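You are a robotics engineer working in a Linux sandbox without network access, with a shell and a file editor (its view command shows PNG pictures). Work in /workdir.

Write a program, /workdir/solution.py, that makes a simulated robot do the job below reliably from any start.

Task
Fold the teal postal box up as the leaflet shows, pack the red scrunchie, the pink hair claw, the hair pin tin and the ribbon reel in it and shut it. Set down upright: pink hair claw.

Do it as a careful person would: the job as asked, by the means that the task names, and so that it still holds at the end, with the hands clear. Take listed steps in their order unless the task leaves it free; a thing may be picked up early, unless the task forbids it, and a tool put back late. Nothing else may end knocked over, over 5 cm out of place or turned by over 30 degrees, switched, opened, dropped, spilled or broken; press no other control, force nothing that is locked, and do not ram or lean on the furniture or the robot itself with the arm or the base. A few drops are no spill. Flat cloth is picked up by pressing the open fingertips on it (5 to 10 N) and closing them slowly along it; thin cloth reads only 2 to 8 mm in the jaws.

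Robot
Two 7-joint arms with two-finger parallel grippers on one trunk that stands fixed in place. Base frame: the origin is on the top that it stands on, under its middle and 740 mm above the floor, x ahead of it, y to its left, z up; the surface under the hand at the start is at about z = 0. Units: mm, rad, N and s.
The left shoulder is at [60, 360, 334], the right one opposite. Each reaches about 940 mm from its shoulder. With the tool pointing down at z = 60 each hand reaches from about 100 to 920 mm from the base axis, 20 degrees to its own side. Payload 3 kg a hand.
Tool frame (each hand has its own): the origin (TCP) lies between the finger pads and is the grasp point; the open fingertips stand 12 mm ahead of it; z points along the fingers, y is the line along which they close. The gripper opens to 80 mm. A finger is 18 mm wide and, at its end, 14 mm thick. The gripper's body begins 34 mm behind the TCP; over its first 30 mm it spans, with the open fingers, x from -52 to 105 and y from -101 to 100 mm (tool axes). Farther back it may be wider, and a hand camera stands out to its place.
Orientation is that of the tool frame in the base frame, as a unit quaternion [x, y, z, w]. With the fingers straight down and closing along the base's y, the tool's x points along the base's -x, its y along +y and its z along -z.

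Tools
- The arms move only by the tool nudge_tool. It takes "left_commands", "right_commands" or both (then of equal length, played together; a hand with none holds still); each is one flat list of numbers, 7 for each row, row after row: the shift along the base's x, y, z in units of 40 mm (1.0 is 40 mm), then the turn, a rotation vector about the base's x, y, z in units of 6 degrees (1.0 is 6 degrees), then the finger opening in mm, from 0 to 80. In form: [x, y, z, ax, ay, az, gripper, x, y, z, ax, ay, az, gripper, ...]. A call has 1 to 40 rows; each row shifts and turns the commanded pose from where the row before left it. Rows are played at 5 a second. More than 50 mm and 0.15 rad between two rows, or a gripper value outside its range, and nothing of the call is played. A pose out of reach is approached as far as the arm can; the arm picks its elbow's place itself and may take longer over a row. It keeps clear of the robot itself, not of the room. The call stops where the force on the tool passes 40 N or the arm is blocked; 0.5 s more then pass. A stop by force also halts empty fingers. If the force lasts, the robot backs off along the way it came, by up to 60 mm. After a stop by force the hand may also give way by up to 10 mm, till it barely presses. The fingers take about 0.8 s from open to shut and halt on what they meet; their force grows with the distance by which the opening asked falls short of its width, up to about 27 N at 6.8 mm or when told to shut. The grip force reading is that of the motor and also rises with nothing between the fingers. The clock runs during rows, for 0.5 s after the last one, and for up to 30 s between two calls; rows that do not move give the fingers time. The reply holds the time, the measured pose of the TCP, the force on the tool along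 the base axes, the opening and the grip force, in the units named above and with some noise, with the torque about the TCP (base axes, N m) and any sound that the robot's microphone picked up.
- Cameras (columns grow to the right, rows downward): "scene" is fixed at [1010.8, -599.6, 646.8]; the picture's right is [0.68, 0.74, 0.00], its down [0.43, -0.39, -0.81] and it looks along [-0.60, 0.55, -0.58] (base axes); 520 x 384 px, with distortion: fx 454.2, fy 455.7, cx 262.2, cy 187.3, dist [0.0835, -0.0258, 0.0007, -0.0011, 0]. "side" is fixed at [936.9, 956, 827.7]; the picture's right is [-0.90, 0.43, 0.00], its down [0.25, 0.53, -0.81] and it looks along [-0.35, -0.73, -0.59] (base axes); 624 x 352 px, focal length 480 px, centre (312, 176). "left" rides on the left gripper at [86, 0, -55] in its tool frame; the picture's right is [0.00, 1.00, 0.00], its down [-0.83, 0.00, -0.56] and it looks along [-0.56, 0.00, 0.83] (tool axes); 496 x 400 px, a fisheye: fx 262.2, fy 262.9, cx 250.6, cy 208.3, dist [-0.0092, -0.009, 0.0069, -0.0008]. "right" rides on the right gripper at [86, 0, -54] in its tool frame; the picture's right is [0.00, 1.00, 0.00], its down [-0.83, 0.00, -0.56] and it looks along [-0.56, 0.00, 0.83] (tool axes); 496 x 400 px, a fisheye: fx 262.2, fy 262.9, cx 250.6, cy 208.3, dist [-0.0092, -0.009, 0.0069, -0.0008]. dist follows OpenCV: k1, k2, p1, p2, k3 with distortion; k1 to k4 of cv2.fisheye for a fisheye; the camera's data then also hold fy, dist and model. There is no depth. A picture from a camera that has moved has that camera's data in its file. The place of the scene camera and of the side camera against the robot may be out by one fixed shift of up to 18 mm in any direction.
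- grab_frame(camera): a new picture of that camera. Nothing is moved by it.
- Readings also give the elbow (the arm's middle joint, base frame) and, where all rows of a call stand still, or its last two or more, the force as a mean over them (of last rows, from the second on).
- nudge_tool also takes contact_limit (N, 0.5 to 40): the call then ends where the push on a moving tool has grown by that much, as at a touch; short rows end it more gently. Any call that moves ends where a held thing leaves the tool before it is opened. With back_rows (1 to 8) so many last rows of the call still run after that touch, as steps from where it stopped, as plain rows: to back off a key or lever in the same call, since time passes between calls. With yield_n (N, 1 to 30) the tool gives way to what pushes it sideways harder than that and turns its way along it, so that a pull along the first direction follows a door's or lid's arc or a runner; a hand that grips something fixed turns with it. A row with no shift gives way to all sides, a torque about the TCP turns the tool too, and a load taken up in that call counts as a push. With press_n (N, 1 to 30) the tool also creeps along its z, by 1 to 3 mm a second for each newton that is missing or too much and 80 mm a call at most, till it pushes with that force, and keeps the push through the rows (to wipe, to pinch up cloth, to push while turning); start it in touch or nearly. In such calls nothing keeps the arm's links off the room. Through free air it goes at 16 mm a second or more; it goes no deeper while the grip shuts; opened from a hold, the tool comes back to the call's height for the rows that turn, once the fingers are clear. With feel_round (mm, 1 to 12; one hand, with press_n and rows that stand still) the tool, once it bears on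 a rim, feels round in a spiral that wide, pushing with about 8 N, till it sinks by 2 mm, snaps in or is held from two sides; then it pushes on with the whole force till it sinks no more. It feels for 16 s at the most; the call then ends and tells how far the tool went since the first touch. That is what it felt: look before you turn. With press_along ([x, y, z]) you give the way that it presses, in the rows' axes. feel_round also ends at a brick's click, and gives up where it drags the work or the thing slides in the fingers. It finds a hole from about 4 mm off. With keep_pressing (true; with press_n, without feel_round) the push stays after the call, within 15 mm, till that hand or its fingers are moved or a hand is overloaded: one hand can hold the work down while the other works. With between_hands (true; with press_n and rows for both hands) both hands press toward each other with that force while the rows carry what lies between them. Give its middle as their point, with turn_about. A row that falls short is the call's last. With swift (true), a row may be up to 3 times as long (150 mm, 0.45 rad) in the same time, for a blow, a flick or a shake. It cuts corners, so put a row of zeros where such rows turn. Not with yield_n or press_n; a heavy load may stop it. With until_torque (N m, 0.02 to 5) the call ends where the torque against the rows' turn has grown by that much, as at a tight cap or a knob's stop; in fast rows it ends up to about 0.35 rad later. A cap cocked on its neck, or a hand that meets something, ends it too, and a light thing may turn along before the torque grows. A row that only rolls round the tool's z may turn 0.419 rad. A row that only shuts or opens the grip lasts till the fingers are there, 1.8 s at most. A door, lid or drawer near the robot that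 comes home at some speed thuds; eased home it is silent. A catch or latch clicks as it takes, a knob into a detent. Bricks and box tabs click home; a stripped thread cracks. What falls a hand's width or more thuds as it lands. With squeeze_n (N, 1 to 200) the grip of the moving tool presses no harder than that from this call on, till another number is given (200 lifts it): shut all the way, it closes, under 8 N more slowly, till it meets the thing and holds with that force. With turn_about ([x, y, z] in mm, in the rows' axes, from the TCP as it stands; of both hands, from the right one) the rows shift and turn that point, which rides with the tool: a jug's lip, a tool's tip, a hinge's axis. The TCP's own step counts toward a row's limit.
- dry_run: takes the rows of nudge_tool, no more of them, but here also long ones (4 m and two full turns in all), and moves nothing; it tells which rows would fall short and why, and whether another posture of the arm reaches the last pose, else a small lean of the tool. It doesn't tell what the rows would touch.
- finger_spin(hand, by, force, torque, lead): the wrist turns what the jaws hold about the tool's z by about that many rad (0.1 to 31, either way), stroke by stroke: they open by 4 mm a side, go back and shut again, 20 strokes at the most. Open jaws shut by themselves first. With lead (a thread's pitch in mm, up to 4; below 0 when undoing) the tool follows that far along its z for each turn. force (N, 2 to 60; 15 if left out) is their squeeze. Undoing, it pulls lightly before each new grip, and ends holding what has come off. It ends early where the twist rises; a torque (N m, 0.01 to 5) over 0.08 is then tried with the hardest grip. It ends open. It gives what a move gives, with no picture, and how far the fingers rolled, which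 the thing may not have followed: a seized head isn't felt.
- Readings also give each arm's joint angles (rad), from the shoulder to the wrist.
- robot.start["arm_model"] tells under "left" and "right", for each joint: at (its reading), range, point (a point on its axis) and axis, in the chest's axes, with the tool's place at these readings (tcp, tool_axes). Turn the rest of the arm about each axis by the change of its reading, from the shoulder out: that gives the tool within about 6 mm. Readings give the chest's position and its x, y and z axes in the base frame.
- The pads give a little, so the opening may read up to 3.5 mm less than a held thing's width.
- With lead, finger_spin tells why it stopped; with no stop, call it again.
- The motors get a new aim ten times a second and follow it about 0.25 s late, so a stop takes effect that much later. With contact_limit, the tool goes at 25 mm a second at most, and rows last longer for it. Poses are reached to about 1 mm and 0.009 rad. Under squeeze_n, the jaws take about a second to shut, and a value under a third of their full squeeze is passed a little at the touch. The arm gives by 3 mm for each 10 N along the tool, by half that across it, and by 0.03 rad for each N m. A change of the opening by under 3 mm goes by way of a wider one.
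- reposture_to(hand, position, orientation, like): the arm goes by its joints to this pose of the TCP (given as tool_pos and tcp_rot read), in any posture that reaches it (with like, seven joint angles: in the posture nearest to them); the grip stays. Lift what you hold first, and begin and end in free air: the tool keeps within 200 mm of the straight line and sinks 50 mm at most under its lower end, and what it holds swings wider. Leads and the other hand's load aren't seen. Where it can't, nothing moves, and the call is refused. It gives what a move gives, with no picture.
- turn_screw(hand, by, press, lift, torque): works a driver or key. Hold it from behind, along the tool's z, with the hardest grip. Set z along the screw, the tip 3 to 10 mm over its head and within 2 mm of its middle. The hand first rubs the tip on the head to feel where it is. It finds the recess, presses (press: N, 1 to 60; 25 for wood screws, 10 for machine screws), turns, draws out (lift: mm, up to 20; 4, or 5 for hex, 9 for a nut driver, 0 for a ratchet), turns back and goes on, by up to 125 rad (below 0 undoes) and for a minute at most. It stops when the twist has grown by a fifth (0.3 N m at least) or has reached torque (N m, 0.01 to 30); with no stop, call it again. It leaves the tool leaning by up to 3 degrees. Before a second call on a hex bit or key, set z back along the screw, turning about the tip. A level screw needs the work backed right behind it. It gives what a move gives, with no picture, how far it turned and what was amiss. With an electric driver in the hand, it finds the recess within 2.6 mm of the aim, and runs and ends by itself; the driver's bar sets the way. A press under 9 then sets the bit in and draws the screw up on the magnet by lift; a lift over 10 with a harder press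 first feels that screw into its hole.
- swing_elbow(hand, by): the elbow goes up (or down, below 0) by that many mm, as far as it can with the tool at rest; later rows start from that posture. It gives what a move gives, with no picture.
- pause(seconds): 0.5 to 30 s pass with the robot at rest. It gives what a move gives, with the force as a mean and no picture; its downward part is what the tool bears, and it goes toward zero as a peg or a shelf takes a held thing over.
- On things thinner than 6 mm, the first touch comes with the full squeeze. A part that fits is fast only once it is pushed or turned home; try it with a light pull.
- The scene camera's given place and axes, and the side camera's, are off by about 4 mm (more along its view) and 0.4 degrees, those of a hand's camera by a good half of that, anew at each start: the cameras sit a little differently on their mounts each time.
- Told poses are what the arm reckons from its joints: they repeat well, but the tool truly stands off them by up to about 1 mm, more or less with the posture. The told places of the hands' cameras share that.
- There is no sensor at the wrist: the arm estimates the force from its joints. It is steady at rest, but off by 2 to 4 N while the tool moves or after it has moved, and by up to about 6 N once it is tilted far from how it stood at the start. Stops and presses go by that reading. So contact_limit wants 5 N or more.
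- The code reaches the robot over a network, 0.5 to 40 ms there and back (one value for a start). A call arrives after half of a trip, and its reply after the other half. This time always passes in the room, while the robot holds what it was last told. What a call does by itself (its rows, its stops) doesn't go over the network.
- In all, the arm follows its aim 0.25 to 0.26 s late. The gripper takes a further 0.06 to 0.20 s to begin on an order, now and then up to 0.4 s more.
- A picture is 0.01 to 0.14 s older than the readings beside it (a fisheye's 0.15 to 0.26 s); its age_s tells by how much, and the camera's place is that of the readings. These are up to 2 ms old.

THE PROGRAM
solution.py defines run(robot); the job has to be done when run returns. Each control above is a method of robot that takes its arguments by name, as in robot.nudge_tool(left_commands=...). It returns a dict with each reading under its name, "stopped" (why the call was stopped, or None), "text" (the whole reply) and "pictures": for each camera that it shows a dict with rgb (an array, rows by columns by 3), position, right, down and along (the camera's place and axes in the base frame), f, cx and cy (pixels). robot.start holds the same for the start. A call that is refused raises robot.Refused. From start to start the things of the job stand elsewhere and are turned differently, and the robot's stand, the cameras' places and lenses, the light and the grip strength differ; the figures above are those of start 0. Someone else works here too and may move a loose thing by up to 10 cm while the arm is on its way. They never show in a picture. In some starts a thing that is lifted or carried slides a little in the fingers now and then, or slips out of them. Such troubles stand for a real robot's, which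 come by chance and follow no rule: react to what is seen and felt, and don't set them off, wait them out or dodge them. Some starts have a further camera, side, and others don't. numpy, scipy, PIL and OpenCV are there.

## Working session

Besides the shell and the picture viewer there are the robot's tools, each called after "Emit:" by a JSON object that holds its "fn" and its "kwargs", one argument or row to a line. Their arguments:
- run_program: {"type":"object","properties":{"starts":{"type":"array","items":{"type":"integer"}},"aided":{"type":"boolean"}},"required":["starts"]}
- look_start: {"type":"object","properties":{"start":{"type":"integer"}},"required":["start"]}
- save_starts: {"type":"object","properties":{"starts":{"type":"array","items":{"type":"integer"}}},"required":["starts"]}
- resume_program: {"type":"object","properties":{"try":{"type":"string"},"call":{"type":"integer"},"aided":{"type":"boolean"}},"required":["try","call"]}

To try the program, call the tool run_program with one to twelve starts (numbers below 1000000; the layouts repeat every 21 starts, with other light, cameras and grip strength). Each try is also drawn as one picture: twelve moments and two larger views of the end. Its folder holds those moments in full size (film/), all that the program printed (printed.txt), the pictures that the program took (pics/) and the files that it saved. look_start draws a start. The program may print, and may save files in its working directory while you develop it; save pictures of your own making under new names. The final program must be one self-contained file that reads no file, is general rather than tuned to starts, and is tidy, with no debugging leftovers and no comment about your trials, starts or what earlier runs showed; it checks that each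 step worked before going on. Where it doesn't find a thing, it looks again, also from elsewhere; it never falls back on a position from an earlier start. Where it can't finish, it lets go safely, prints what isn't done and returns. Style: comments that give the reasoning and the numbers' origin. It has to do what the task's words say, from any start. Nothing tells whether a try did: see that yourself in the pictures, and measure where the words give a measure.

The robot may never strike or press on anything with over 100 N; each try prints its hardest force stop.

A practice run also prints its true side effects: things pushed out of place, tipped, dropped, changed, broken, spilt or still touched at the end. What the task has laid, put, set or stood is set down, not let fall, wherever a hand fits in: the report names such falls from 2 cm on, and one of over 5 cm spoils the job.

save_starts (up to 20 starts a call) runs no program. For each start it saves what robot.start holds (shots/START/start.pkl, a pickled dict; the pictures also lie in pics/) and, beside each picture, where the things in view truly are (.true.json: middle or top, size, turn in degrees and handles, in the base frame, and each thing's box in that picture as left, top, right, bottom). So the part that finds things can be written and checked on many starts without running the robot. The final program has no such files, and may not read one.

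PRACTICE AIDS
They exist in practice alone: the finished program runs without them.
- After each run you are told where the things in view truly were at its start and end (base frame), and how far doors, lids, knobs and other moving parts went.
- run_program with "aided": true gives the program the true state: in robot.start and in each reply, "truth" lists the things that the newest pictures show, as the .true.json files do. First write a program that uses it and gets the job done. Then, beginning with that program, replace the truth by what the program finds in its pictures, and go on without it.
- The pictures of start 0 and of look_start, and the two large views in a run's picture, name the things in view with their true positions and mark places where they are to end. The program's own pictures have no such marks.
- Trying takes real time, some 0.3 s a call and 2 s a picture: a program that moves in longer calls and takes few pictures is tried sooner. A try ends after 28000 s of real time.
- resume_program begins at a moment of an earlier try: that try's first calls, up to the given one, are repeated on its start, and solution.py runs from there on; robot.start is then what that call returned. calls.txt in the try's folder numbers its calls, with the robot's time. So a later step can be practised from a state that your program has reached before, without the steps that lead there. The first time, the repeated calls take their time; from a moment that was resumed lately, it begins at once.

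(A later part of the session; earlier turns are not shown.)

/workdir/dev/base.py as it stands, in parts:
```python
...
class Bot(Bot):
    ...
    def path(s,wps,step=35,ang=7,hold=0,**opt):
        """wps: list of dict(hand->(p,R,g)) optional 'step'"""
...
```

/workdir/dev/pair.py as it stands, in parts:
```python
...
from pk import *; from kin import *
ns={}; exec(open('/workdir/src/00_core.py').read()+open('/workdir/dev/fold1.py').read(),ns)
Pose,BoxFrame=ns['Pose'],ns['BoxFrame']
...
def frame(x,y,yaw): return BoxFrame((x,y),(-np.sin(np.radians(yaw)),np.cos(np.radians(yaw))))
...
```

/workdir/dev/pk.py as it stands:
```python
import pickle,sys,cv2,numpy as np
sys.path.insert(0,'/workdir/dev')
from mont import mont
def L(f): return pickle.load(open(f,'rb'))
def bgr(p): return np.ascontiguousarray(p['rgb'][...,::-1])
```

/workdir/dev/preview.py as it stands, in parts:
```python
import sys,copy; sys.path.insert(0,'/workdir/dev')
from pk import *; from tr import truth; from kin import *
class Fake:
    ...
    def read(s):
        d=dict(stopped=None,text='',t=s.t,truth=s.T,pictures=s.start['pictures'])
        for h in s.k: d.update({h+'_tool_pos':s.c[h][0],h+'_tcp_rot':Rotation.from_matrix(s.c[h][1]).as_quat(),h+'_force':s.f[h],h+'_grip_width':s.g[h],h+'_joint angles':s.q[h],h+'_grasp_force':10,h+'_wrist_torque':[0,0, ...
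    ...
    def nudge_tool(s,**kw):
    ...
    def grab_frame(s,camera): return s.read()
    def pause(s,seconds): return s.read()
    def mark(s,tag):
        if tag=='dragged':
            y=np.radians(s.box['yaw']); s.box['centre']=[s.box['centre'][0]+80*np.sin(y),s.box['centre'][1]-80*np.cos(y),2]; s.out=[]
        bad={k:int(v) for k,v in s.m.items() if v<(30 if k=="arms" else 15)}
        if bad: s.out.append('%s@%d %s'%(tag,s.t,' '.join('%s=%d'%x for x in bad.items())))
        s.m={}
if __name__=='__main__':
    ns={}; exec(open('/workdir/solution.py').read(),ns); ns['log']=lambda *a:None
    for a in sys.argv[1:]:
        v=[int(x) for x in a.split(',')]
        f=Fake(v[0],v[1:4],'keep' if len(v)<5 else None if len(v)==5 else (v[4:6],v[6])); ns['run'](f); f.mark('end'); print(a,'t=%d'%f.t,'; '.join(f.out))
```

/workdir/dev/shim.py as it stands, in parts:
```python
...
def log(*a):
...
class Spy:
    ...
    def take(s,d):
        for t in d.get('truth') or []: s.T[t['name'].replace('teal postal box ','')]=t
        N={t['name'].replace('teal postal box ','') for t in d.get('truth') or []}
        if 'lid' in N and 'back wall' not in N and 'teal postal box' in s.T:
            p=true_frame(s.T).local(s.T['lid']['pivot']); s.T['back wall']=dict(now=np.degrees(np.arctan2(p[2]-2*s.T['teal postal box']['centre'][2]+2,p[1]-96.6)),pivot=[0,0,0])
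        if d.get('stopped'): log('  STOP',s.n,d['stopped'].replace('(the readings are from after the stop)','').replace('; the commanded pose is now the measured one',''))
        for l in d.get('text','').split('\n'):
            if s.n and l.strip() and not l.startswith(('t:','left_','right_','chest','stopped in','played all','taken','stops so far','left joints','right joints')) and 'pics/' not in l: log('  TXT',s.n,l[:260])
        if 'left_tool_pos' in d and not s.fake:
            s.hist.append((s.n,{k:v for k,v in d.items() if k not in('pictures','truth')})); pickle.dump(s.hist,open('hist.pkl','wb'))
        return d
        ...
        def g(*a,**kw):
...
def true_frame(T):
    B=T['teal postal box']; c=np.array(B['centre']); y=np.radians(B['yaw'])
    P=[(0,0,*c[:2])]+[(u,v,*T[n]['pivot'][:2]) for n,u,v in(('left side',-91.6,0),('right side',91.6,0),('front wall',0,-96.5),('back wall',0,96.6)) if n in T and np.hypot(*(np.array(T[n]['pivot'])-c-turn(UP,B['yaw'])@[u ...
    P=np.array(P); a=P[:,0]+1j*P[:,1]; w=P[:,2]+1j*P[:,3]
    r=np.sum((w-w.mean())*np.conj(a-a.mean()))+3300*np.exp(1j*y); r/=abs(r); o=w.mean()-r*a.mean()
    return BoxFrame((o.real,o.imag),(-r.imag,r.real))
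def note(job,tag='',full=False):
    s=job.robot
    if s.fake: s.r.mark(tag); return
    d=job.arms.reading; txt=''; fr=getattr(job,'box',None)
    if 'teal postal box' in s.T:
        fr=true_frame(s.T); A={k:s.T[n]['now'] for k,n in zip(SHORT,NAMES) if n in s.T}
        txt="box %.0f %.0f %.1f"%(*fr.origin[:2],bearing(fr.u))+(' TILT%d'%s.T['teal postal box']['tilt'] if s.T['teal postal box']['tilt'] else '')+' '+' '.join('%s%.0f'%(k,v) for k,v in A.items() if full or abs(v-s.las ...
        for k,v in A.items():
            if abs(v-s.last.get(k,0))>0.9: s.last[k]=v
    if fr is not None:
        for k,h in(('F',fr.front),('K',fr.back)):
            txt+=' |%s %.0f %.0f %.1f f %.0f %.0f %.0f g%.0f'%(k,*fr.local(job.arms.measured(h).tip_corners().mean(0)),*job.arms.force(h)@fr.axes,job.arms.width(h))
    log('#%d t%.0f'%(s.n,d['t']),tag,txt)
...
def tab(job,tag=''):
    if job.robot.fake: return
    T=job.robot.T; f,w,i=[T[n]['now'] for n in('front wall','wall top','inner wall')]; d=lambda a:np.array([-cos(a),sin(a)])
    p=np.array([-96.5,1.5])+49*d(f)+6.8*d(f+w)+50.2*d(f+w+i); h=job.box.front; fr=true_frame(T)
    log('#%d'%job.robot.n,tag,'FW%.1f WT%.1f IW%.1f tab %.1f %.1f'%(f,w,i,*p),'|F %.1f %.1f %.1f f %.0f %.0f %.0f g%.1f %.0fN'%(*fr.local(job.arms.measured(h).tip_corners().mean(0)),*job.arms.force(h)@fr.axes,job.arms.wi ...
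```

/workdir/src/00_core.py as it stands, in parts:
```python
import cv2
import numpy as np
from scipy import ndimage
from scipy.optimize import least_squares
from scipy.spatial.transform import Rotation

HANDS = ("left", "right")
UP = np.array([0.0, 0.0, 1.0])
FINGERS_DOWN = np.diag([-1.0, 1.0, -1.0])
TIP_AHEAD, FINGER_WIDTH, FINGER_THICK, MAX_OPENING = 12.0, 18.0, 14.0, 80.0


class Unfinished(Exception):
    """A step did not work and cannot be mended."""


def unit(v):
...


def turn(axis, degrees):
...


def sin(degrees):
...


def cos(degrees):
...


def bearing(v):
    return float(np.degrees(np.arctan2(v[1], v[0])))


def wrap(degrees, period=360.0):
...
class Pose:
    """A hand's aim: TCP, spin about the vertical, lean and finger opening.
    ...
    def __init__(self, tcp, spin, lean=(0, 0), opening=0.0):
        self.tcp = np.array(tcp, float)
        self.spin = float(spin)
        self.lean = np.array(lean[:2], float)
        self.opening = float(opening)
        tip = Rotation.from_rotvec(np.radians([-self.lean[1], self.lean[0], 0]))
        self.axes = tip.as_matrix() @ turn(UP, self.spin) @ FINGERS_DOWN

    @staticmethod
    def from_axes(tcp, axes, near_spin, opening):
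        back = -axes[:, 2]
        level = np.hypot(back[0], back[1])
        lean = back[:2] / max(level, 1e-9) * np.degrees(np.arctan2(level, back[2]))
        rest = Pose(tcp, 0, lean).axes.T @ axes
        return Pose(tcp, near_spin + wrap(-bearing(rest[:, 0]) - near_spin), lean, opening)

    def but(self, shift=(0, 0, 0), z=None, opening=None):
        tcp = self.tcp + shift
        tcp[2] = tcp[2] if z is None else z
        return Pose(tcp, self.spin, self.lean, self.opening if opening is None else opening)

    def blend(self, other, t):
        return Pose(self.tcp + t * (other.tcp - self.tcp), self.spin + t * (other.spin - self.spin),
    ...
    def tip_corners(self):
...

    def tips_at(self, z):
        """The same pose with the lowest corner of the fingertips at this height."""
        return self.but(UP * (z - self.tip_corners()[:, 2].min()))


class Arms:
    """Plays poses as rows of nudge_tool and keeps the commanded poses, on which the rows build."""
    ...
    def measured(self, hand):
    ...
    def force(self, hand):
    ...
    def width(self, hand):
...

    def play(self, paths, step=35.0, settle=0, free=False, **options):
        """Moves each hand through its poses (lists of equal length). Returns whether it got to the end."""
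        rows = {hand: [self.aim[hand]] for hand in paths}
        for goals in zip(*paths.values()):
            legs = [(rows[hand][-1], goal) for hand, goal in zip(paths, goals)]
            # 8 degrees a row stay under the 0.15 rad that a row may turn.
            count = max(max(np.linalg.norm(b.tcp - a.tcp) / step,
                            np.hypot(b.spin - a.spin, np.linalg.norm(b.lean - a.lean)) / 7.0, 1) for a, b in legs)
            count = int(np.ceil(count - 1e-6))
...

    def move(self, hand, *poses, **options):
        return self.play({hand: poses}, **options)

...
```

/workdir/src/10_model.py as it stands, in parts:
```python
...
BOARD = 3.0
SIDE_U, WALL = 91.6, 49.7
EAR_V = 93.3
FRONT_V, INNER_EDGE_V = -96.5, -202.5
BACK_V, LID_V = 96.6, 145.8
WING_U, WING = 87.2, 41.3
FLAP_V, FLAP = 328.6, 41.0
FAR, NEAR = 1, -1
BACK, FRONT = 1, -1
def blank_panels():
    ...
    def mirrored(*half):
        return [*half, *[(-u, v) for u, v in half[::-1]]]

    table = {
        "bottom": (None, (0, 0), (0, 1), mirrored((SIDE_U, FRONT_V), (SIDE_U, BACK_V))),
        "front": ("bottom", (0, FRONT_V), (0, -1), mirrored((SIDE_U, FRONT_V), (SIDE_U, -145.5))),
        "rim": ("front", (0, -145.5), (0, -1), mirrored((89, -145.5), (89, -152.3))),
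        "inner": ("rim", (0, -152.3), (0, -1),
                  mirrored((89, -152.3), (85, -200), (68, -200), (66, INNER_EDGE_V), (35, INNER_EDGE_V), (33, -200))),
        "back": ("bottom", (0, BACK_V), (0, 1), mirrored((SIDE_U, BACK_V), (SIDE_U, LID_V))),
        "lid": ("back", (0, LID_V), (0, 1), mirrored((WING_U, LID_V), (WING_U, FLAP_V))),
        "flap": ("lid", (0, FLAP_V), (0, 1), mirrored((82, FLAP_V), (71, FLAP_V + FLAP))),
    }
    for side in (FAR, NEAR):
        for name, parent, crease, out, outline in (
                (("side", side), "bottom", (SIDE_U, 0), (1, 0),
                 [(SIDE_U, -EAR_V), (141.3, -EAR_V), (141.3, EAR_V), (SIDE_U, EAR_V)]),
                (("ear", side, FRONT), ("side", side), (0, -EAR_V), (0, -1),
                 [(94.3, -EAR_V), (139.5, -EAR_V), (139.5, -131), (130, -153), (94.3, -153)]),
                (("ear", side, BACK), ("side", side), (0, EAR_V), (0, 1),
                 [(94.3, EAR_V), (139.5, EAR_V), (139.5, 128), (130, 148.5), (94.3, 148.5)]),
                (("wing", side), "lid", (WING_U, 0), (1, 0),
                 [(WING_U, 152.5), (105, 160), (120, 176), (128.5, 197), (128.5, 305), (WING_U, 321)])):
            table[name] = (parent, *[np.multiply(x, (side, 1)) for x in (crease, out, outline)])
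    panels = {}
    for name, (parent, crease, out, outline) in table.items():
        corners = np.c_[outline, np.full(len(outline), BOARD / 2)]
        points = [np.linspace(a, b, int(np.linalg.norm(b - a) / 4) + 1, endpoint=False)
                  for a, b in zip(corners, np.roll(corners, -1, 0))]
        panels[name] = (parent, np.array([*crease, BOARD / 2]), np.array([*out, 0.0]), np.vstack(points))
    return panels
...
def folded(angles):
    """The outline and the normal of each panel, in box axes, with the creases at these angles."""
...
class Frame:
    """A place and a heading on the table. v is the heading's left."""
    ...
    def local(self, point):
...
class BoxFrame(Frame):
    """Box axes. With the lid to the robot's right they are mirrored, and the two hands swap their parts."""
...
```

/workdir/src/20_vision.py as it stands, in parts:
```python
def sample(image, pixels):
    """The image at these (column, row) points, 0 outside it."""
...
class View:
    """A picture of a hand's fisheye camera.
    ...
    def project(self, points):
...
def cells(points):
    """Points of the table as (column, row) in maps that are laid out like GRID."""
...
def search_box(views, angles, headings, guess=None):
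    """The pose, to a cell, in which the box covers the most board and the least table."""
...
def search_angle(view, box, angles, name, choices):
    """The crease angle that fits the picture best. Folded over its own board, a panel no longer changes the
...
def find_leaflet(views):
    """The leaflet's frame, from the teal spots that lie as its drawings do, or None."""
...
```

View /workdir/tmp/a.png

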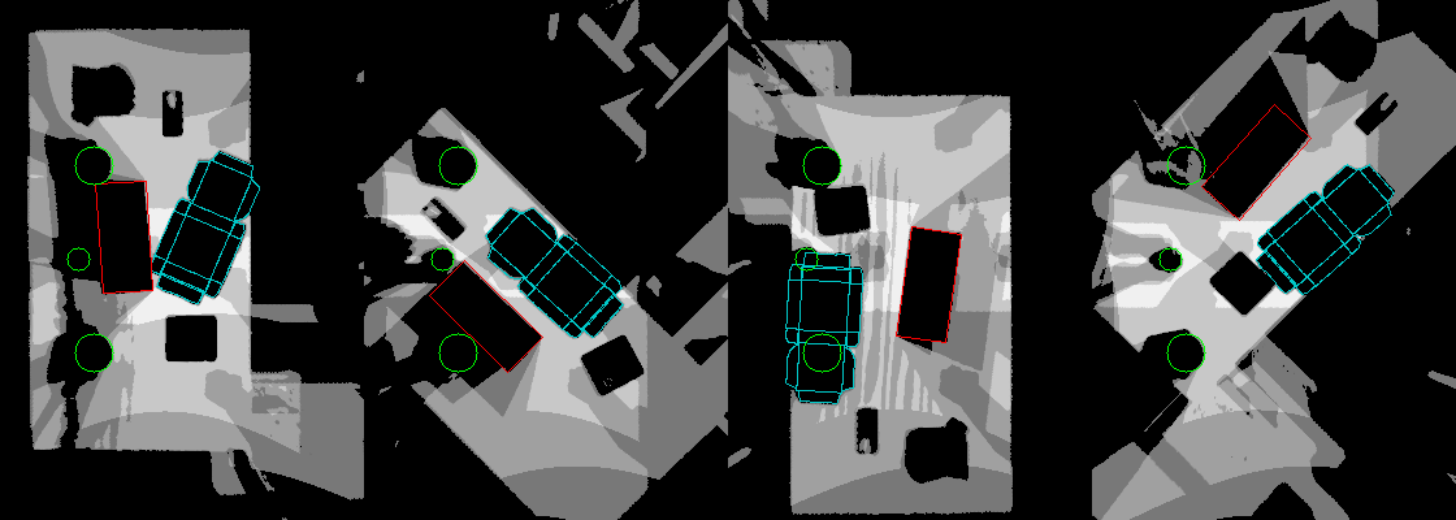

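```bash
cd /workdir && cp src/00_core.py dev/core_old.py && python3 - <<'E'
s=open('src/00_core.py').read()
s=s.replace("import cv2\nimport numpy as np\nfrom scipy import ndimage\nfrom scipy.optimize import least_squares\n","import re\n\nimport cv2\nimport numpy as np\nfrom scipy import ndimage\n")
s=s.replace('''class Unfinished(Exception):''','''class Halted(Exception):
    """A step was broken off on its way and may be tried again."""


class Unfinished(Exception):''')
s=s.replace("MAX_OPENING = 12.0, 18.0, 14.0, 80.0\n","MAX_OPENING = 12.0, 18.0, 14.0, 80.0\nCAMERA = np.array([86.0, 0.0, -55.0])\n")
s=s.replace('''def bearing(v):''','''def level(degrees):
    return np.array([cos(degrees), sin(degrees), 0.0])


def bearing(v):''')
s=s.replace("""        level = np.hypot(back[0], back[1])
        lean = back[:2] / max(level, 1e-9) * np.degrees(np.arctan2(level, back[2]))""","""        aside = np.hypot(back[0], back[1])
        lean = back[:2] / max(aside, 1e-9) * np.degrees(np.arctan2(aside, back[2]))""")
s=s.replace('''    def but(self''','''    @staticmethod
    def for_camera(place, spin, lean=30):
        """Puts the hand's camera at this place; at a lean of 34 degrees it looks straight down."""
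        pose = Pose((0, 0, 0), spin, lean * level(spin), MAX_OPENING)
        return pose.but(place - pose.axes @ CAMERA)

    def but(self''')
s=s.replace('''    def tips_at(self, z):
        """The same pose with the lowest corner of the fingertips at this height."""
        return self.but(UP * (z - self.tip_corners()[:, 2].min()))
''','''    def height(self):
        return self.tip_corners()[:, 2].min()

    def tips_at(self, z):
        """The same pose with the lowest corner of the fingertips at this height."""
        return self.but(UP * (z - self.height()))

    def above(self, z):
        return self.tips_at(max(z, self.height()))
''')
a=s.index("    def play("); b=s.index("    def move(")
s=s[:a]+'''    def play(self, paths, step=35.0, settle=0, free=False, carrying=False, **options):
        """Moves each hand through its poses (lists of equal length), step mm a row, then rests for settle rows.

        After a press the commanded pose lies deeper than the measured one, by an amount that is not told. A move
        that ends in free air says so with free, and the two are then taken to be the same again.
        """
        rows = {hand: [self.aim[hand]] for hand in paths}
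        for goals in zip(*paths.values()):
            legs = [(rows[hand][-1], goal) for hand, goal in zip(paths, goals)]
            # 7 degrees a row stay under the 0.15 rad that a row may turn.
            count = max(max(np.linalg.norm(b.tcp - a.tcp) / step,
                            np.hypot(b.spin - a.spin, np.linalg.norm(b.lean - a.lean)) / 7.0, 1) for a, b in legs)
            count = int(np.ceil(count - 1e-6))
            for hand, (a, b) in zip(paths, legs):
                rows[hand] += [a.blend(b, (i + 1) / count) for i in range(count)]
        commands = {}
        for hand, poses in rows.items():
            poses += poses[-1:] * settle
            commands[hand + "_commands"] = [
                float(x) for a, b in zip(poses, poses[1:MAX_ROWS + 1])
                for x in (*(b.tcp - a.tcp) / 40,
                          *Rotation.from_matrix(b.axes @ a.axes.T).as_rotvec(degrees=True) / 6, b.opening)]
        self.reading = self.robot.nudge_tool(**commands, **options)
        self.clicks += (self.reading.get("heard") or "").count("click")

        # A row that falls short ends the call too, but only the text tells of it.
        ended = re.search(r"(?:stopped in|the arm can:) row (\\d+).*", self.reading["text"])
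        played = int(ended[1]) if ended else MAX_ROWS
        for hand, poses in rows.items():
            self.aim[hand] = poses[:played + 1][-1]
            if ended or free or "press_n" in options:
                self.aim[hand] = self.measured(hand)
        if ended:
            short = re.search(r"short by ([\\d.]+) mm", ended[0])
            if "left the tool" in ended[0] and not carrying:
                played -= 1
            elif not short or float(short[1]) > 8:
                raise Halted(ended[0])
        rest = {hand: poses[played + 1:] for hand, poses in rows.items()}
        if any(rest.values()):
            self.play(rest, step, 0, free, carrying, **options)

    def move(self, hand, *poses, **options):
        self.play({hand: poses}, **options)

    def press(self, hand, force, along=-UP, *poses, settle=4, **options):
        """Pushes with this force, where the hand stands or on its way through the poses."""
        self.move(hand, *(poses or [self.aim[hand]]), settle=settle, press_n=force,
                  press_along=[float(x) for x in along], **options)

    def hover(self, goals, height=85):
        """Goes up, then over to above the goals. The walls of the box are 52 mm high."""
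        self.play({hand: [self.aim[hand].above(height), goal.above(height)] for hand, goal in goals.items()},
                  free=True, settle=1)
'''
s=s.replace("CAMERA = np","MAX_ROWS = 40\nCAMERA = np")
open('src/00_core.py','w').write(s)
s=open('src/10_model.py').read()
s=s.replace("(85, -200), (68, -200), (66, INNER_EDGE_V), (35, INNER_EDGE_V), (33, -200)","(85.7, -201), (68, -201), (66, -203.8), (35, -203.8), (33, -201)")
s=s.replace("FRONT_V, INNER_EDGE_V = -96.5, -202.5\nBACK_V, LID_V = 96.6, 145.8","FRONT_V, BACK_V, LID_V = -96.5, 96.6, 145.8")
s=s.replace("(71, FLAP_V + FLAP)","(71, 370.2)").replace("141.3","140.9").replace("(139.5, -131), (130, -153), (94.3, -153)","(139, -134), (130, -154.5), (94.3, -154.5)").replace("139.5","139").replace("(105, 160), (120, 176), (128.5, 197), (128.5, 305), (WING_U, 321)","(103, 161), (119, 177), (128.3, 197), (128.3, 306.5), (WING_U, 322.5)")
open('src/10_model.py','w').write(s)
E
cat > src/40_bench.py <<'E'


ARM_FEET = {"left": np.array([60.0, 360.0, 0.0]), "right": np.array([60.0, -360.0, 0.0])}
GOOD_FIT = 0.5  # the share of the silhouette that must lie on edges; the hands hide some of it
ATTEMPTS = 3


def patch(u_from, u_to, v_from, v_to):
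    """Points 10 mm apart that cover a rectangle."""
    return np.mgrid[u_from:u_to + 1:10, v_from:v_to + 1:10, 0:1].reshape(3, -1).T


class Bench:
    """Knows where the box and the leaflet are, keeps that up to date, and moves them about the table."""

    def __init__(self, robot):
        self.robot = robot
        self.arms = Arms(robot)
        self.mounts = {hand: np.zeros(6) for hand in HANDS}
        self.overview = []
        self.box = self.leaflet = self.taken = None
        self.angles = {}

    def view(self, hand):
        return View(self.robot.grab_frame(camera=hand)["pictures"][hand], self.mounts[hand])

    def look_round(self, shift=0):
        """Four pictures of the whole table, from well above the leaflet."""
        views = []
        for x, y, z, spin in ((330, 200, 540, 0), (520, 260, 520, -90)):
            self.arms.hover({hand: Pose.for_camera((x + shift, sign * (y + shift), z), sign * spin, 34)
                             for hand, sign in zip(HANDS, (1, -1))}, height=380)
            views += [self.view(hand) for hand in HANDS]
        return views

    def survey(self):
        """Finds the blank and the leaflet, and maps what else stands on the table."""
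        for shift in (0, 70, -40):
            views = self.overview = self.look_round(shift)
            box, _, shares = fit_box(views, search_box(views, {}, range(0, 360, 4)), {}, list(self.mounts.values()))
            self.leaflet = find_leaflet(views)
            if max(shares) > GOOD_FIT and self.leaflet:
                break
        else:
            raise Unfinished("the flat box was not found" if self.leaflet else "the leaflet was not found")
        self.box = box
        free = (sum(sample(view.wood.astype(np.float32), view.project(GRID)) for view in views) > 0.5).astype(np.uint8)
        for outline, _ in folded({}):
            cv2.fillPoly(free, [np.round(cells(box.place(outline))).astype(np.int32)], 1)
        # Gaps under 35 mm are glare on the wood's grain or the rim of the blank.
        self.taken = 1.0 - cv2.morphologyEx(free, cv2.MORPH_CLOSE, np.ones((7, 7)))

    def covered(self, frame, points):
        """How many of these points, given in the frame, are not on free table."""
        return sample(self.taken, cells(frame.place(points))).sum()

    def spin_of(self, hand):
        """The hand's spin in box axes."""
        return (self.arms.aim[hand].spin - bearing(self.box.u)) * self.box.mirror

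    def parked(self, hand):
        """A pose at the hand's own end of the blank, out of the other's way and view."""
        return self.box.pose((20, -290 if hand == self.box.front_hand else 450, 150), self.spin_of(hand),
                             opening=self.arms.aim[hand].opening)

    def view_box(self, hand, spin, v=60, height=330):
        box, other = self.box, HANDS[hand == "left"]
        eye = Pose.for_camera(box.place((0, v, height)), bearing(box.u) + box.mirror * spin)
        self.arms.hover({hand: eye, other: self.parked(other)})
        return self.view(hand)

    def measure(self, view, names, box):
        """Fits the box from this first guess, with a search for the named creases, and keeps a good fit."""
        angles = dict(self.angles)
        if names:
            box = fit_box([view], box, angles)[0]
        for name in names:
            angles[name] = search_angle(view, box, angles, name, range(0, 121, 4))
        box, angles, (share,) = fit_box([view], box, angles)
        if share > GOOD_FIT:
            self.box, self.angles = box, angles
        return share > GOOD_FIT

    def look(self, hand, *names, v=60):
        """Measures the box from above; if it is not where it was, searches for it, also with the other hand."""
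        for eye, height in ((hand, 330), (HANDS[hand == "left"], 450), (hand, 500)):
            view = self.view_box(eye, self.spin_of(eye), v, height)
            headings = self.box.heading + np.arange(-40, 41, 4)
            if self.measure(view, names, search_box([view], self.angles, headings, self.box)):
                return
        raise Unfinished("the box was lost from sight")

    def glance(self, hand, *names, within=12):
        """Measures the box from where the hand is, and breaks the step off if it has been moved."""
        before = self.box
        if not self.measure(self.view(hand), names, before) or np.linalg.norm(before.local(self.box.origin)) > within:
            raise Halted("the box is not where it was")

    def calibrate(self):
        """A camera's error turns with the hand while the blank lies still, so three spins of each tell it."""
        box = self.box
        views = [self.view_box(hand, spin) for hand, spins in ((box.lid_hand, (0, -180, -90)),
                                                               (box.front_hand, (0, 90, 180))) for spin in spins]
        self.box, _, shares = fit_box(views, box, {}, list(self.mounts.values()))
        return min(shares) > GOOD_FIT

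    def let_go(self):
        """Loosens whatever the fingers pinch and lifts both hands straight up."""
        for hand in HANDS:
            loose = self.arms.measured(hand).but(opening=min(max(self.arms.width(hand), 0) + 14, MAX_OPENING))
            try:
                self.arms.move(hand, loose.but(UP * 2), loose.but(UP * 6), loose.above(100), step=15, free=True)
            except (Halted, self.robot.Refused):
                continue

    def insist(self, what, step, *arguments):
        """Runs a step until it reports that it worked; after a stop the hands let go and the box is found anew."""
        for _ in range(ATTEMPTS):
            try:
                if step(*arguments):
                    return
            except Halted as reason:
                print(f"{what}: {reason}")
                self.let_go()
                self.look(self.box.front_hand)
        raise Unfinished(f"{what} did not work")

    def drag(self, goal, spots, z=BOARD):
        """Slides the box by pressing on it; spots gives each hand's point and spin in box axes.

        One corner of the shut fingers, trailing the wrist, takes the board along with about 5 % of slip, where a
        flat fingertip judders.
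        """
        arms, box = self.arms, self.box
        frames = [BoxFrame(box.origin + t * (goal.origin - box.origin),
                           box.heading + t * wrap(goal.heading - box.heading)) for t in np.linspace(0, 1.05, 5)]
        paths = {}
        for hand, (u, v, spin) in spots.items():
            way = bearing(box.local(goal.place((u, v, 0))) - (u, v, 0))
            start = box.pose((u, v, z), spin, 20 * level(way - wrap(way - spin - 45, 90))[:2], lead=-UP)
            paths[hand] = [start.but(frame.place((u, v, 0)) - box.place((u, v, 0))) for frame in frames]
        arms.hover({hand: path[0] for hand, path in paths.items()}, height=z + 80)
        arms.play({hand: [path[0].tips_at(z + 12), path[0].tips_at(z + 2.5)] for hand, path in paths.items()})
        for hand in paths:
            arms.press(hand, 10, settle=6)
        arms.play({hand: [pose.but(z=arms.aim[hand].tcp[2]) for pose in path] for hand, path in paths.items()},
                  step=12, settle=1, press_n=10, press_along=[0, 0, -1])

    def work_place(self):
        """Where to fold, and where to put the leaflet meanwhile if it stands there (else None).

        The hands need 240 mm between the leaflet's foot and the middle of the bottom, and free table from 245 mm
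        before that middle to 400 mm after it. Nearer to the robot than 400 mm, the arms are in each other's way.
        """
        needed = patch(-170, 90, -245, 405)
        heading = self.box.heading + wrap(self.leaflet.heading + 90 - self.box.heading, 180)
        places = [BoxFrame(self.leaflet.place((along, -LEAFLET_HALF[1] - 240, 0)), heading)
                  for along in range(-200, 201, 5)]
        place = min(places, key=lambda p: 10 * self.covered(p, needed) + abs(p.place((0, 85, 0))[1]))
        if place.origin[0] > 400:
            return place, None
        side = self.box.mirror
        stand = patch(-220, 220, -20, 130)
        pairs = [(BoxFrame((510, y * side), 90 - 90 * side), Frame((510, (y - 480) * side), 90 + 90 * side))
                 for y in range(50, 151, 10)]
        return min(pairs, key=lambda pair: self.covered(pair[1], stand) + abs(pair[0].origin[1]))

    def bring_blank(self, goal):
        """Drags the blank to the work place; from close by the robot, one hand pulls it out by its far side."""
        for _ in range(5):
            box = self.box
            off = np.linalg.norm(box.origin - goal.origin)
            if off < 7 and abs(wrap(box.heading - goal.heading)) < 2:
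                return True
            if off > 200:
                self.drag(BoxFrame(goal.origin, box.heading), {box.front_hand: (120, 0, 180)})
            else:
                self.drag(goal, {box.front_hand: (0, -50, 90), box.lid_hand: (-20, 260, -90)})
            self.box = goal
            self.look(box.front_hand)
        return False

    def carry_leaflet(self, goal):
        """Pinches the leaflet by its top edge and carries it just above the table."""
        arms, hand = self.arms, self.box.front_hand
        sign = 1 if hand == "left" else -1

        def grip(frame, up, opening, lift=0):
            # The hand leans with the card, so that the pads lie flat on it.
            slope = frame.way((0, cos(60), sin(60)))
            return Pose(frame.place(LEAFLET_TOP) + up * slope + lift * UP,
                        wrap(frame.heading + 45 * sign, 180) - 45 * sign, 30 * frame.v, opening)

        for _ in range(ATTEMPTS):
            start = self.leaflet
            other = HANDS[hand == "left"]
            arms.hover({other: Pose((430, -480 * sign, 400), arms.aim[other].spin, opening=MAX_OPENING),
                        hand: grip(start, 80, 60)}, height=330)
            try:
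                arms.move(hand, grip(start, 60, 60), grip(start, -15, 60), grip(start, -15, 0), step=15, settle=2)
                frames = [Frame(start.origin + t * (goal.origin - start.origin),
                                start.heading + t * wrap(goal.heading - start.heading)) for t in np.linspace(0, 1, 30)]
                arms.move(hand, grip(start, -15, 0, 10), step=4, carrying=True)
                arms.move(hand, *[grip(frame, -15, 0, 10) for frame in frames], carrying=True)
                arms.move(hand, grip(goal, -15, 0), step=3, settle=1)
            except Halted as reason:
                print(f"carrying the leaflet: {reason}")
            loose = arms.aim[hand].but(opening=60)
            arms.move(hand, loose, loose.but(-90 * loose.axes[:, 2]), step=15, free=True)
            self.leaflet = find_leaflet(self.look_round()) or find_leaflet(self.look_round(70))
            if not self.leaflet:
                break
            if np.linalg.norm(self.leaflet.origin - goal.origin) < 20 and abs(wrap(self.leaflet.heading - goal.heading)) < 6:
                return
        raise Unfinished("the leaflet could not be put in its place")
E
cat > src/50_fold.py <<'E'


# A crease keeps about 0.6 of the angle at which it was held for ten seconds, so each is bent well past its goal.
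DWELL = 10


class Folder(Bench):
    """The leaflet's steps. Numbers are in box axes; spins and leans keep the hands clear of the walls and each other."""

    def holder(self, u, v, spin, tilt=0):
        """Open fingers on the board, tilted toward the camera's side. Two points keep the blank from turning."""
        return self.box.pose((u, v, 0), spin, -tilt * level(spin)[:2], MAX_OPENING)

    def hold(self, hand, pose, force=20, brace=(0, 0, 0)):
        """Holds the board down. The brace takes up the arm's give against the push that is to come."""
        self.arms.move(hand, pose.tips_at(15), pose.tips_at(BOARD + 2.5))
        self.arms.press(hand, 7, settle=3)
        down = self.arms.aim[hand]
        self.arms.press(hand, force, -UP, down, down, down, down.but(self.box.way(brace)), step=2, settle=0)

    def lift_edge(self, hand, crease, out, length, spin, final=45, push=17):
        """Starts a flat panel up. No finger fits under it, so one pushes on its edge, toward the crease, and rises."""
        arms, box = self.arms, self.box
        out = np.array(out, float)
        start = box.pose(crease + out * (length + 4), spin, lead=-out)

        def ray(angle):
            return box.way(out * cos(angle) + UP * sin(angle))

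        # The edge is 3 mm high and poses are good to 1 mm, so the table's height is felt first.
        arms.move(hand, start.tips_at(25), start.tips_at(3), free=True)
        arms.move(hand, start.tips_at(-1.2), step=0.6, settle=1)
        table = arms.measured(hand).height()
        for attempt in range(4):
            heights = (6, 3.5, 2, 1.2, 0.7) if attempt else (2, 2, 1.2, 0.7)
            arms.move(hand, *[start.tips_at(table + z) for z in heights], step=12)
            idle = arms.force(hand)
            arms.press(hand, 9, -ray(0), settle=3)
            arms.press(hand, push, -ray(0), settle=3)
            rise = [arms.aim[hand].but(length * (ray(angle) - ray(0))) for angle in np.linspace(0, final, 8)[1:]]
            arms.press(hand, push, -ray(15), *rise, settle=1)
            held = (arms.force(hand) - idle) @ ray(0) > 3
            arms.move(hand, start.tips_at(30), step=15, free=True)
            # The long panels are stiffer and lag on the finger, so they are lifted twice.
            if held and (attempt or length < 45):
                break
        arms.hover({hand: start}, height=100)

    def arc(self, crease, out, length, angles, spin, lean, bite=10):
        """Poses in which the shut fingers bear on a panel's outer face, bite mm from its edge."""
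        out = np.array(out, float)
        shaft = -self.box.pose((0, 0, 0), spin, lean).axes[:, 2] @ self.box.axes
        shaft = unit(out * (shaft @ out) + UP * shaft[2])
        poses = []
        for angle in angles:
            along, normal = out * cos(angle) + UP * sin(angle), out * sin(angle) - UP * cos(angle)
            # At first the panel's edge slides up the finger; past the finger's own slope, its tip is on the face.
            point = crease + along * length + normal * BOARD / 2 - bite * (shaft if shaft @ normal < 0 else along)
            poses.append(self.box.pose(point, spin, lean, lead=-out - 0.3 * UP))
        return poses

    def raise_side(self, side):
        arms, name = self.arms, ("side", side)
        hand, holder = (self.box.front_hand, self.box.lid_hand)[::side]
        out, v = np.array([side, 0.0, 0.0]), -15 if side == FAR else 10
        hold = self.holder(-80, 0, -90, 25) if side == FAR else self.holder(64, -30, 180)
        if side == NEAR:
            arms.hover({holder: self.box.pose((100, -100, 0), 180)})
            arms.hover({hand: self.box.pose((-130, 100, 0), -180)})
        arms.hover({hand: self.box.pose((155 * side, v, 0), 180 * side), holder: hold})
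        self.angles.setdefault(name, 0)
        self.glance(hand, name)
        self.hold(holder, hold, brace=(0 if side == FAR else -4, 0, 0))
        if self.angles[name] < 18:
            self.lift_edge(hand, (SIDE_U * side, v, 0), out, WALL, 180 * side)
            self.angles[name] = 24
            self.glance(hand, name, within=25)
        crease, spin, lean = np.array([SIDE_U * side, -80 * side, BOARD / 2]), 160 * side, (0, -10 * side)
        beside = self.box.pose(crease + out * (WALL + 4.5) + UP * 7, spin, lean, lead=-out - 0.3 * UP)
        arms.move(hand, beside.but(UP * 45), beside.but(UP * 13), free=True)
        arms.move(hand, beside, *self.arc(crease, out, WALL, np.linspace(20, 140, 17), spin, lean), step=12)
        arms.press(hand, 12, self.box.way(-0.6 * out - 0.8 * UP))
        self.robot.pause(seconds=DWELL)
        back = self.arc(crease, out, WALL, (120, 100, 80, 68), spin, lean)
        arms.move(hand, *back, back[-1].tips_at(70), step=20, free=True)
        self.angles[name] = 88
        self.look(hand, name)
        return self.angles[name] > 76

    def fold_ear(self, hand, side, end):
        """Pinches an ear from above and swings it in round its upright crease. Returns whether it was in the grip."""
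        arms, box = self.arms, self.box

        def grip(angle, opening):
            middle = np.array([94 * side, EAR_V * end, 25]) + 47 * np.array([-side * sin(angle), end * cos(angle), 0])
            return box.pose(middle, -end * side * (90 - angle), (side * np.interp(angle, (90, 150), (0, 6)), 0), opening)

        # A back ear that rests short of 85 degrees jams the back wall; the front ones are pushed home by their wall.
        final = 160 if end == BACK else 148
        first = self.angles.get(("ear", side, end)) or 18
        astride = grip(first, 70).but(box.u * side * (18 if first == 18 else 0))
        arms.hover({hand: astride}, height=68)
        arms.move(hand, astride, astride.but(opening=26), grip(first, 26), grip(first, 0), step=20)
        arms.move(hand, *[grip(angle, 0) for angle in np.linspace(first, final, 20)[1:]], settle=5)
        pinched = 1.5 < arms.width(hand) < 9
        if end == BACK:
            self.robot.pause(seconds=DWELL)
        arms.move(hand, *[grip(angle, 0) for angle in np.linspace(final, 85, 10)[1:]],
                  grip(85, 30), grip(85, 30).tips_at(68), free=True)
        self.angles["ear", side, end] = 85 if pinched else 0
        return pinched

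    def fold_ears(self, end):
        arms = self.arms
        hand, holder = (self.box.lid_hand, self.box.front_hand)[::end]
        hold = self.holder(0, -175, 90) if end == BACK else self.holder(0, 190, -90)
        arms.hover({hand: self.box.pose((93, 139 * end, 0), -72 * end), holder: hold.but(-self.box.v * end * 100)})
        arms.hover({holder: hold})
        self.glance(hand)
        self.hold(holder, hold, 16)
        names = [("ear", side, end) for side in (FAR, NEAR)]
        for name in names:
            if self.angles.get(name, 0) < 60:
                self.fold_ear(hand, *name[1:])
        self.look(hand, *names)
        return all(self.angles[name] > 60 for name in names)

    def jaw(self, v, z, lean, opening):
        """The front hand astride the front wall, over the far tab; (v, z) is the tip of the inner finger's pad."""
        box = self.box
        pose = box.pose((0, 0, 0), 180, (0, -lean), opening)
        inner = pose.tip_corners().mean(0) + box.way([0, cos(lean), sin(lean)]) * opening / 2
        return pose.but(box.place((51, v, z)) - inner)

    def follow(self, path, **options):
        self.arms.move(self.box.front_hand, *[self.jaw(*point) for point in path], **options)

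    def roll_front(self):
        """Raises the front wall and rolls the inner wall over the ears, until its tabs click into their slots."""
        arms, hand, holder = self.arms, self.box.front_hand, self.box.lid_hand
        hold = self.holder(-8, 72, 0)
        arms.hover({hand: self.box.pose((51, -220, 0), 180)})
        arms.hover({holder: hold})
        self.glance(hand)
        self.hold(holder, hold, brace=(-2, -2, 0))
        self.lift_edge(hand, (51, -149, 0), (0, -1, 0), 53.5, 180, final=50, push=15)
        self.angles.update(front=2, rim=10, inner=10)
        self.glance(hand, "inner", within=25)
        # The outer finger gets under the raised edge and sweeps the panels up; the fingers open as it goes.
        self.follow([(-221, 1.5, 0, 0)], free=True)
        self.follow([(-211.5, 3, 0, 0), (-206.5, 14, 0, 0), (-198.5, 32, 0, 0), (-180, 50, 0, 0),
                     (-160, 60, 0, 0), (-135, 66, 0, 20), (-122, 67, 5, 35), (-110, 68, 10, 50), (-88, 67, 20, 60)], step=12)
        self.follow([(-70, 68, 25, 52), (-52, 68, 28, 56), (-55, 65, 27, 54)], step=6)
        self.square_sides()
        self.follow([(-54.5, 58, 22, 50), (-56, 46, 15, 46.5), (-58, 35, 5, 42.5), (-63, 24, 0, 37)], step=5, settle=1)
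        loose = arms.aim[holder].but(opening=70)
        arms.move(holder, loose.but(UP * 8), loose.tips_at(66), step=8, free=True)
        hold = self.holder(0, 75, -90).but(opening=70)
        arms.hover({holder: hold}, height=60)
        self.hold(holder, hold, 15)
        self.follow([(-71, 16, 0, 29), (-79, 14, 0, 21)], step=4, settle=1)
        seated = self.seat_tabs()
        self.angles.update({name: 90 for name in ("front", "rim", "inner", ("side", FAR), ("side", NEAR),
                                                  ("ear", FAR, FRONT), ("ear", NEAR, FRONT))})
        # The box is now 105 mm shorter at this end; drawn up by 80, its lid is in good reach of both hands.
        arms.hover({holder: arms.aim[holder].but(self.box.v * 100)}, height=62)
        arms.move(hand, arms.aim[hand].but(opening=0), settle=2)
        arms.move(hand, arms.aim[hand].but(-self.box.v * 80), step=15)
        loose = arms.aim[hand].but(opening=30)
        arms.move(hand, loose, loose.tips_at(75), free=True)
        self.box = BoxFrame(self.box.place((0, -80, 0)), self.box.heading)
        self.look(holder, v=120)
        return seated

    def square_sides(self):
        """Presses on the back ears and draws them together, which sets the sides upright for the inner wall."""
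        arms, hand = self.arms, self.box.lid_hand
        ears = self.box.pose((0, 92.5, 56), -90, opening=MAX_OPENING)
        arms.hover({hand: ears}, height=66)
        arms.move(hand, ears, ears.tips_at(53), step=10, settle=1)
        arms.press(hand, 12)
        on = arms.aim[hand]
        arms.move(hand, *[on.but(-UP * 1.3 * i, opening=MAX_OPENING - 4 * i) for i in range(1, 5)], settle=1)
        arms.press(hand, 14)

    def seat_tabs(self):
        arms, box, hand = self.arms, self.box, self.box.front_hand
        double_wall = 9.5
        self.follow([(-93.2 + (arms.width(hand) - double_wall) / 2, 12, 0, 0)], settle=3)
        # The tabs drag on the bottom. Nodding the shut hand walks them along until the two walls lie together.
        for _ in range(6):
            v = -93.2 + (arms.width(hand) - double_wall) / 2
            if arms.width(hand) < double_wall + 1:
                break
            for lean in (7, -2):
                self.follow([(v, 12, lean / 2, 0), (v, 12, lean, 0)])
        self.follow([(v, 12, 0, 0)])
        # With a light grip the fingers slide down until the palm is on the rim, and rock on it until both click.
        arms.move(hand, arms.measured(hand), settle=1, squeeze_n=9)
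        arms.press(hand, 20)
        arms.press(hand, 30)
        for _ in range(9):
            down, both = arms.aim[hand], arms.clicks >= 2
            leans = [4 * sin(phase) for phase in range(30, 361, 30)]
            arms.press(hand, 30, -UP, *[Pose(down.tcp - box.u * 34 * sin(lean), down.spin, down.lean + box.u[:2] * lean)
                                        for lean in leans], settle=1)
            if both:
                break
        down = arms.aim[hand]
        arms.move(hand, down.but(UP * 8), down.but(UP * 14, opening=16), down.but(UP * 24, opening=16),
                  squeeze_n=200, free=True, settle=1)
        return arms.clicks > 0

    def fold_over(self, hand, name, crease, out, length, spin, lean):
        """Folds a wing or the flap, whose edge is already raised, flat over the lid, so that it rests past upright."""
        arms = self.arms
        self.angles[name] = 24
        self.glance(hand, name, within=25)
        box, out = self.box, np.array(out, float)

        def ray(angle):
            return box.way(out * cos(angle) + UP * sin(angle))

        start = box.pose(crease + out * (length + 6), spin, lean, lead=-out - 0.3 * UP)
        arms.move(hand, start.tips_at(55), start.tips_at(25), start.tips_at(3), step=15, free=True, settle=1)
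        arms.press(hand, 10, -ray(0), settle=6)
        rise = [arms.aim[hand].but(length * (ray(angle) - ray(20))) for angle in np.linspace(20, 70, 8)[1:]]
        arms.press(hand, 10, -ray(10), *rise, settle=1)
        arms.move(hand, *self.arc(crease, out, length, np.linspace(90, 165, 10), spin, lean), step=12, settle=2)
        self.robot.pause(seconds=DWELL)
        back = self.arc(crease, out, length, (144, 124, 103, 82), spin, lean)
        arms.move(hand, *back, back[-1].tips_at(70), step=20, free=True)
        self.angles[name] = 96

    def fold_wing(self, side):
        arms, box, name = self.arms, self.box, ("wing", side)
        hand, holder = (box.lid_hand, box.front_hand)[::side]
        spin = -180 if side == FAR else 0
        hold = self.holder(-40, 222, 0, 22) if side == FAR else self.holder(58, 250, -180, 22)
        goals = {hand: box.pose((140 * side, 235, 0), spin), holder: hold}
        arms.hover({box.lid_hand: goals[box.lid_hand]})
        arms.hover({box.front_hand: goals[box.front_hand].but(-box.v * 100)}, height=65)
        arms.hover({box.front_hand: goals[box.front_hand]}, height=65)
        self.angles.setdefault(name, 0)
        self.glance(hand, name)
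        self.hold(holder, hold, brace=(0 if side == FAR else -3, 0, 0))
        if self.angles[name] < 18:
            self.lift_edge(hand, (WING_U * side, 235 - 7 * side, 0), (side, 0, 0), WING, spin)
        self.fold_over(hand, name, (WING_U * side, 247 + 41 * side, BOARD / 2), (side, 0, 0), WING, spin,
                       (12 * side, 10 if side == FAR else 0))
        arms.hover({box.front_hand: arms.aim[box.front_hand].but(-box.v * 150)}, height=65)
        self.look(box.lid_hand, name, v=160)
        return self.angles[name] > 86

    def fold_flap(self):
        arms, box = self.arms, self.box
        hand, holder = box.lid_hand, box.front_hand
        hold = self.holder(10, 222, 90, 10)
        arms.hover({hand: box.pose((-10, 380, 0), -90)})
        arms.hover({holder: hold.but(-box.v * 100)})
        arms.hover({holder: hold})
        self.angles.setdefault("flap", 0)
        self.glance(hand, "flap")
        self.hold(holder, hold)
        if self.angles["flap"] < 18:
            self.lift_edge(hand, (-10, FLAP_V, 0), (0, 1, 0), FLAP, -90)
        self.fold_over(hand, "flap", (-40, FLAP_V, BOARD / 2), (0, 1, 0), FLAP, -90, (0, 20))
        arms.hover({holder: arms.aim[holder].but(-box.v * 200)}, height=65)
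        self.look(hand, "flap", v=200)
        return self.angles["flap"] > 86
E
python3 - <<'E'
s=open('/workdir/dev/shim.py').read()
s=s.replace("BoxFrame((o.real,o.imag),(-r.imag,r.real))","BoxFrame((o.real,o.imag),np.degrees(np.angle(r)))").replace("fr.front)","fr.front_hand)").replace("fr.back)","fr.lid_hand)").replace("job.box.front;","job.box.front_hand;")
s=s.replace("s.hist.append((s.n,{k:v for k,v in d.items() if k not in('pictures','truth')})); pickle.dump(s.hist,open('hist.pkl','wb'))","pickle.dump((s.n,{k:v for k,v in d.items() if k not in('pictures','truth')}),open('hist.pkl','ab'))")
s+='''
def true_angles(T,box):
    R,Lf=('right','left')[::box.mirror]; N={'front':'front wall','rim':'wall top','inner':'inner wall','back':'back wall','lid':'lid','flap':'lid flap'}
    for s,w in((1,R),(-1,Lf)): N.update({('side',s):w+' side',('ear',s,-1):w+' front ear',('ear',s,1):w+' back ear',('wing',s):w+' lid wing'})
    return {k:T[n]['now'] for k,n in N.items() if n in T}
def _view(self,hand):
    if self.robot.fake: return None
    p=self.robot.grab_frame(camera=hand)['pictures'][hand]; b=self.box
    pickle.dump((p,dict(self.robot.T),self.mounts[hand].copy(),b and (b.origin,b.heading),dict(self.angles)),open('s%03d_%s.pkl'%(self.robot.n,hand),'wb'))
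    return View(p,self.mounts[hand])
Bench.view=_view
_fit=fit_box; _sh=[0]
def fit_box(*a):
    r=_fit(*a); _sh[0]=r[2]
    if len(a)>3: log('  cal',r[0].origin,'%.1f'%r[0].heading,' '.join('%.2f'%x for x in r[2]),*a[3])
    return r
_measure=Bench.measure
def _m(self,view,names,box):
    import sys
    ok=_measure(self,view,names,box); T=self.robot.T; who=sys._getframe(1).f_code.co_name+':'+sys._getframe(2).f_code.co_name
    txt='#%d t%.0f %s %.2f box %.0f %.0f %.1f'%(self.robot.n,self.arms.reading['t'],who,_sh[0][0],*self.box.origin[:2],wrap(self.box.heading)); A={}
    if 'teal postal box' in T: f=true_frame(T); A=true_angles(T,f); txt+=' err %.1f %.1f %.1f'%(*f.local(self.box.origin)[:2],wrap(self.box.heading-f.heading))
    log(txt,' '.join('%s %.0f'%(n if isinstance(n,str) else n[0],self.angles[n])+('/%.0f'%A[n] if n in A else '') for n in names),'' if ok else 'BAD'); return ok
Bench.measure=_m
def print(*a): log('PRINT',*a); builtins.print(*a)
def resume(robot,mounts=None):
    job=Job(Spy(robot))
    for c in('scene',): job.robot.grab_frame(camera=c)
    return job
'''
open('/workdir/dev/shim.py','w').write(s)
s=open('/workdir/dev/preview.py').read()
a=s.index("    def mark(")
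s=s[:a]+'''    def mark(s,tag):
        bad={k:int(v) for k,v in s.m.items() if v<(12 if k=="arms" else 10)}
        if bad: s.out.append('%s %s'%(tag,' '.join('%s=%d'%x for x in bad.items())))
        s.m={}
def preview(a):
    ns={}; exec(compile(open('/workdir/solution.py').read(),'solution.py','exec'),ns); ns['log']=lambda *a:None
    v=[int(x) for x in a.split(',')]; lay=json.load(open('/workdir/dev/layouts.json'))[str(v[0]%21)]
    f=Fake(v[0],None,(lay['leaf'][:2],lay['leaf'][2])); B=ns['Bench']; b=lay['box']
    def survey(j):
        j.look_round(); j.box=ns['BoxFrame'](b[:2],b[2]); j.leaflet=ns['Frame'](*f.leaf); t=ns['Frame'](lay['tray'][:2],lay['tray'][2]).local(ns['GRID'])
        j.taken=((abs(t[...,0])<88)&(abs(t[...,1])<98)).astype(float); j.lay=lay; p=j.work_place()[0]; f.out.append('work %d %d %d'%(*p.origin[:2],p.heading))
    if len(v)>1: wp=B.work_place; B.work_place=lambda j:(ns['BoxFrame'](v[1:3],v[3]),wp(j)[1])
    B.survey=survey; B.measure=lambda *a:True; ns['search_box']=lambda *a:None; ns['fit_box']=lambda V,b,A,*m:(b,A,[1])
    cl=B.carry_leaflet
    def carry(j,g): f.leaf=None; ns['find_leaflet']=lambda V:g; cl(j,g); f.leaf=(g.origin,g.heading)
    B.carry_leaflet=carry; ns['Arms'].width=lambda s,h:5
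    if 'preview_hook' in ns: ns['preview_hook'](lay)
    nt=f.nudge_tool
    def nudge(**kw):
        d=nt(**kw); fr=sys._getframe(1); N=[]
        while fr:
            if fr.f_code.co_filename=='solution.py' and fr.f_code.co_name not in('g','play','move','press','hover','insist','run','follow','do'): N.append('%s:%d'%(fr.f_code.co_name,fr.f_lineno))
            fr=fr.f_back
        f.mark('<'.join(N[:2])); d['heard']='click'; return d
    f.nudge_tool=nudge; ns['run'](f); o=[]
    for x in f.out:
        if not o or x.split(':')[0]!=o[-1].split(':')[0] or x.split(' ',1)[1]!=o[-1].split(' ',1)[1]: o.append(x)
    return a+' t=%d '%f.t+'; '.join(o)
if __name__=='__main__':
    import multiprocessing as mp
    for r in mp.Pool(2).imap(preview,sys.argv[1:]): print(r)
'''
s=s.replace("import sys,copy;","import sys,copy,json;")
open('/workdir/dev/preview.py','w').write(s)
E
cat > dev/lay.py <<'E'
import glob,json,sys,os; sys.path.insert(0,'/workdir/dev')
from pk import *
D=json.load(open('/workdir/dev/layouts.json')) if os.path.exists('/workdir/dev/layouts.json') else {}
for r in glob.glob('/workdir/runs/%s*'%sys.argv[1]):
    T=L(sorted(glob.glob(r+'/s0*.pkl'))[3])[1]; f=lambda n:[*T[n]['centre'][:2],T[n].get('yaw',0)]
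    D[str(int(r.split('start')[1])%21)]={k:f(n) for k,n in dict(box='teal postal box',leaf='box leaflet',tray='order tray',scrunchie='red scrunchie',claw='pink hair claw',tin='hair pin tin',reel='ribbon reel').items()}
json.dump(D,open('/workdir/dev/layouts.json','w'))
E
python3 dev/lay.py 065
cat > dev/mk <<'E'
cd /workdir; cat src/[0-8]*.py dev/shim.py dev/head.py - > solution.py; python3 -m py_compile solution.py
E
cat > dev/head.py <<'E'
Job=globals().get('Job',Folder)
def run(robot):
    job=Job(Spy(robot)); a=job.arms
E
sh dev/mk <<'E'
    job.survey(); place,stand=job.work_place(); log('place',place.origin,place.heading)
    if stand: job.carry_leaflet(stand)
    job.insist('move',job.bring_blank,place); job.insist('cal',job.calibrate)
    for s in(FAR,NEAR): job.insist('side',job.raise_side,s)
    for e in(FRONT,BACK): job.insist('ears',job.fold_ears,e)
    if not job.roll_front(): return
    for s in(NEAR,FAR): job.insist('wing',job.fold_wing,s)
    job.insist('flap',job.fold_flap); note(job,'end',True)
E
time python3 dev/preview.py 0 2 8 19
```

```text
Traceback (most recent call last):
  File "/workdir/dev/lay.py", line 6, in <module>
    D[str(int(r.split('start')[1])%21)]={k:f(n) for k,n in dict(box='teal postal box',leaf='box leaflet',tray='order tray',scrunchie='red scrunchie',claw='pink hair claw',tin='hair pin tin',reel='ribbon reel').items()}
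                                           ~^^^
  File "/workdir/dev/lay.py", line 5, in <lambda>
    T=L(sorted(glob.glob(r+'/s0*.pkl'))[3])[1]; f=lambda n:[*T[n]['centre'][:2],T[n].get('yaw',0)]
                                                             ~^^^
KeyError: 'order tray'
multiprocessing.pool.RemoteTraceback: 
"""
Traceback (most recent call last):
  File "/workdir/dev/preview.py", line 45, in preview
    v=[int(x) for x in a.split(',')]; lay=json.load(open('/workdir/dev/layouts.json'))[str(v[0]%21)]
                                                    ~~~~^^^^^^^^^^^^^^^^^^^^^^^^^^^^^
FileNotFoundError: [Errno 2] No such file or directory: '/workdir/dev/layouts.json'
"""

The above exception was the direct cause of the following exception:

Traceback (most recent call last):
  File "/workdir/dev/preview.py", line 69, in <module>
    for r in mp.Pool(2).imap(preview,sys.argv[1:]): print(r)
             ~~~~~~~~~~~~~~~^^^^^^^^^^^^^^^^^^^^^^
FileNotFoundError: [Errno 2] No such file or directory: '/workdir/dev/layouts.json'

real	0m0.614s
user	0m0.587s
sys	0m0.160s
```

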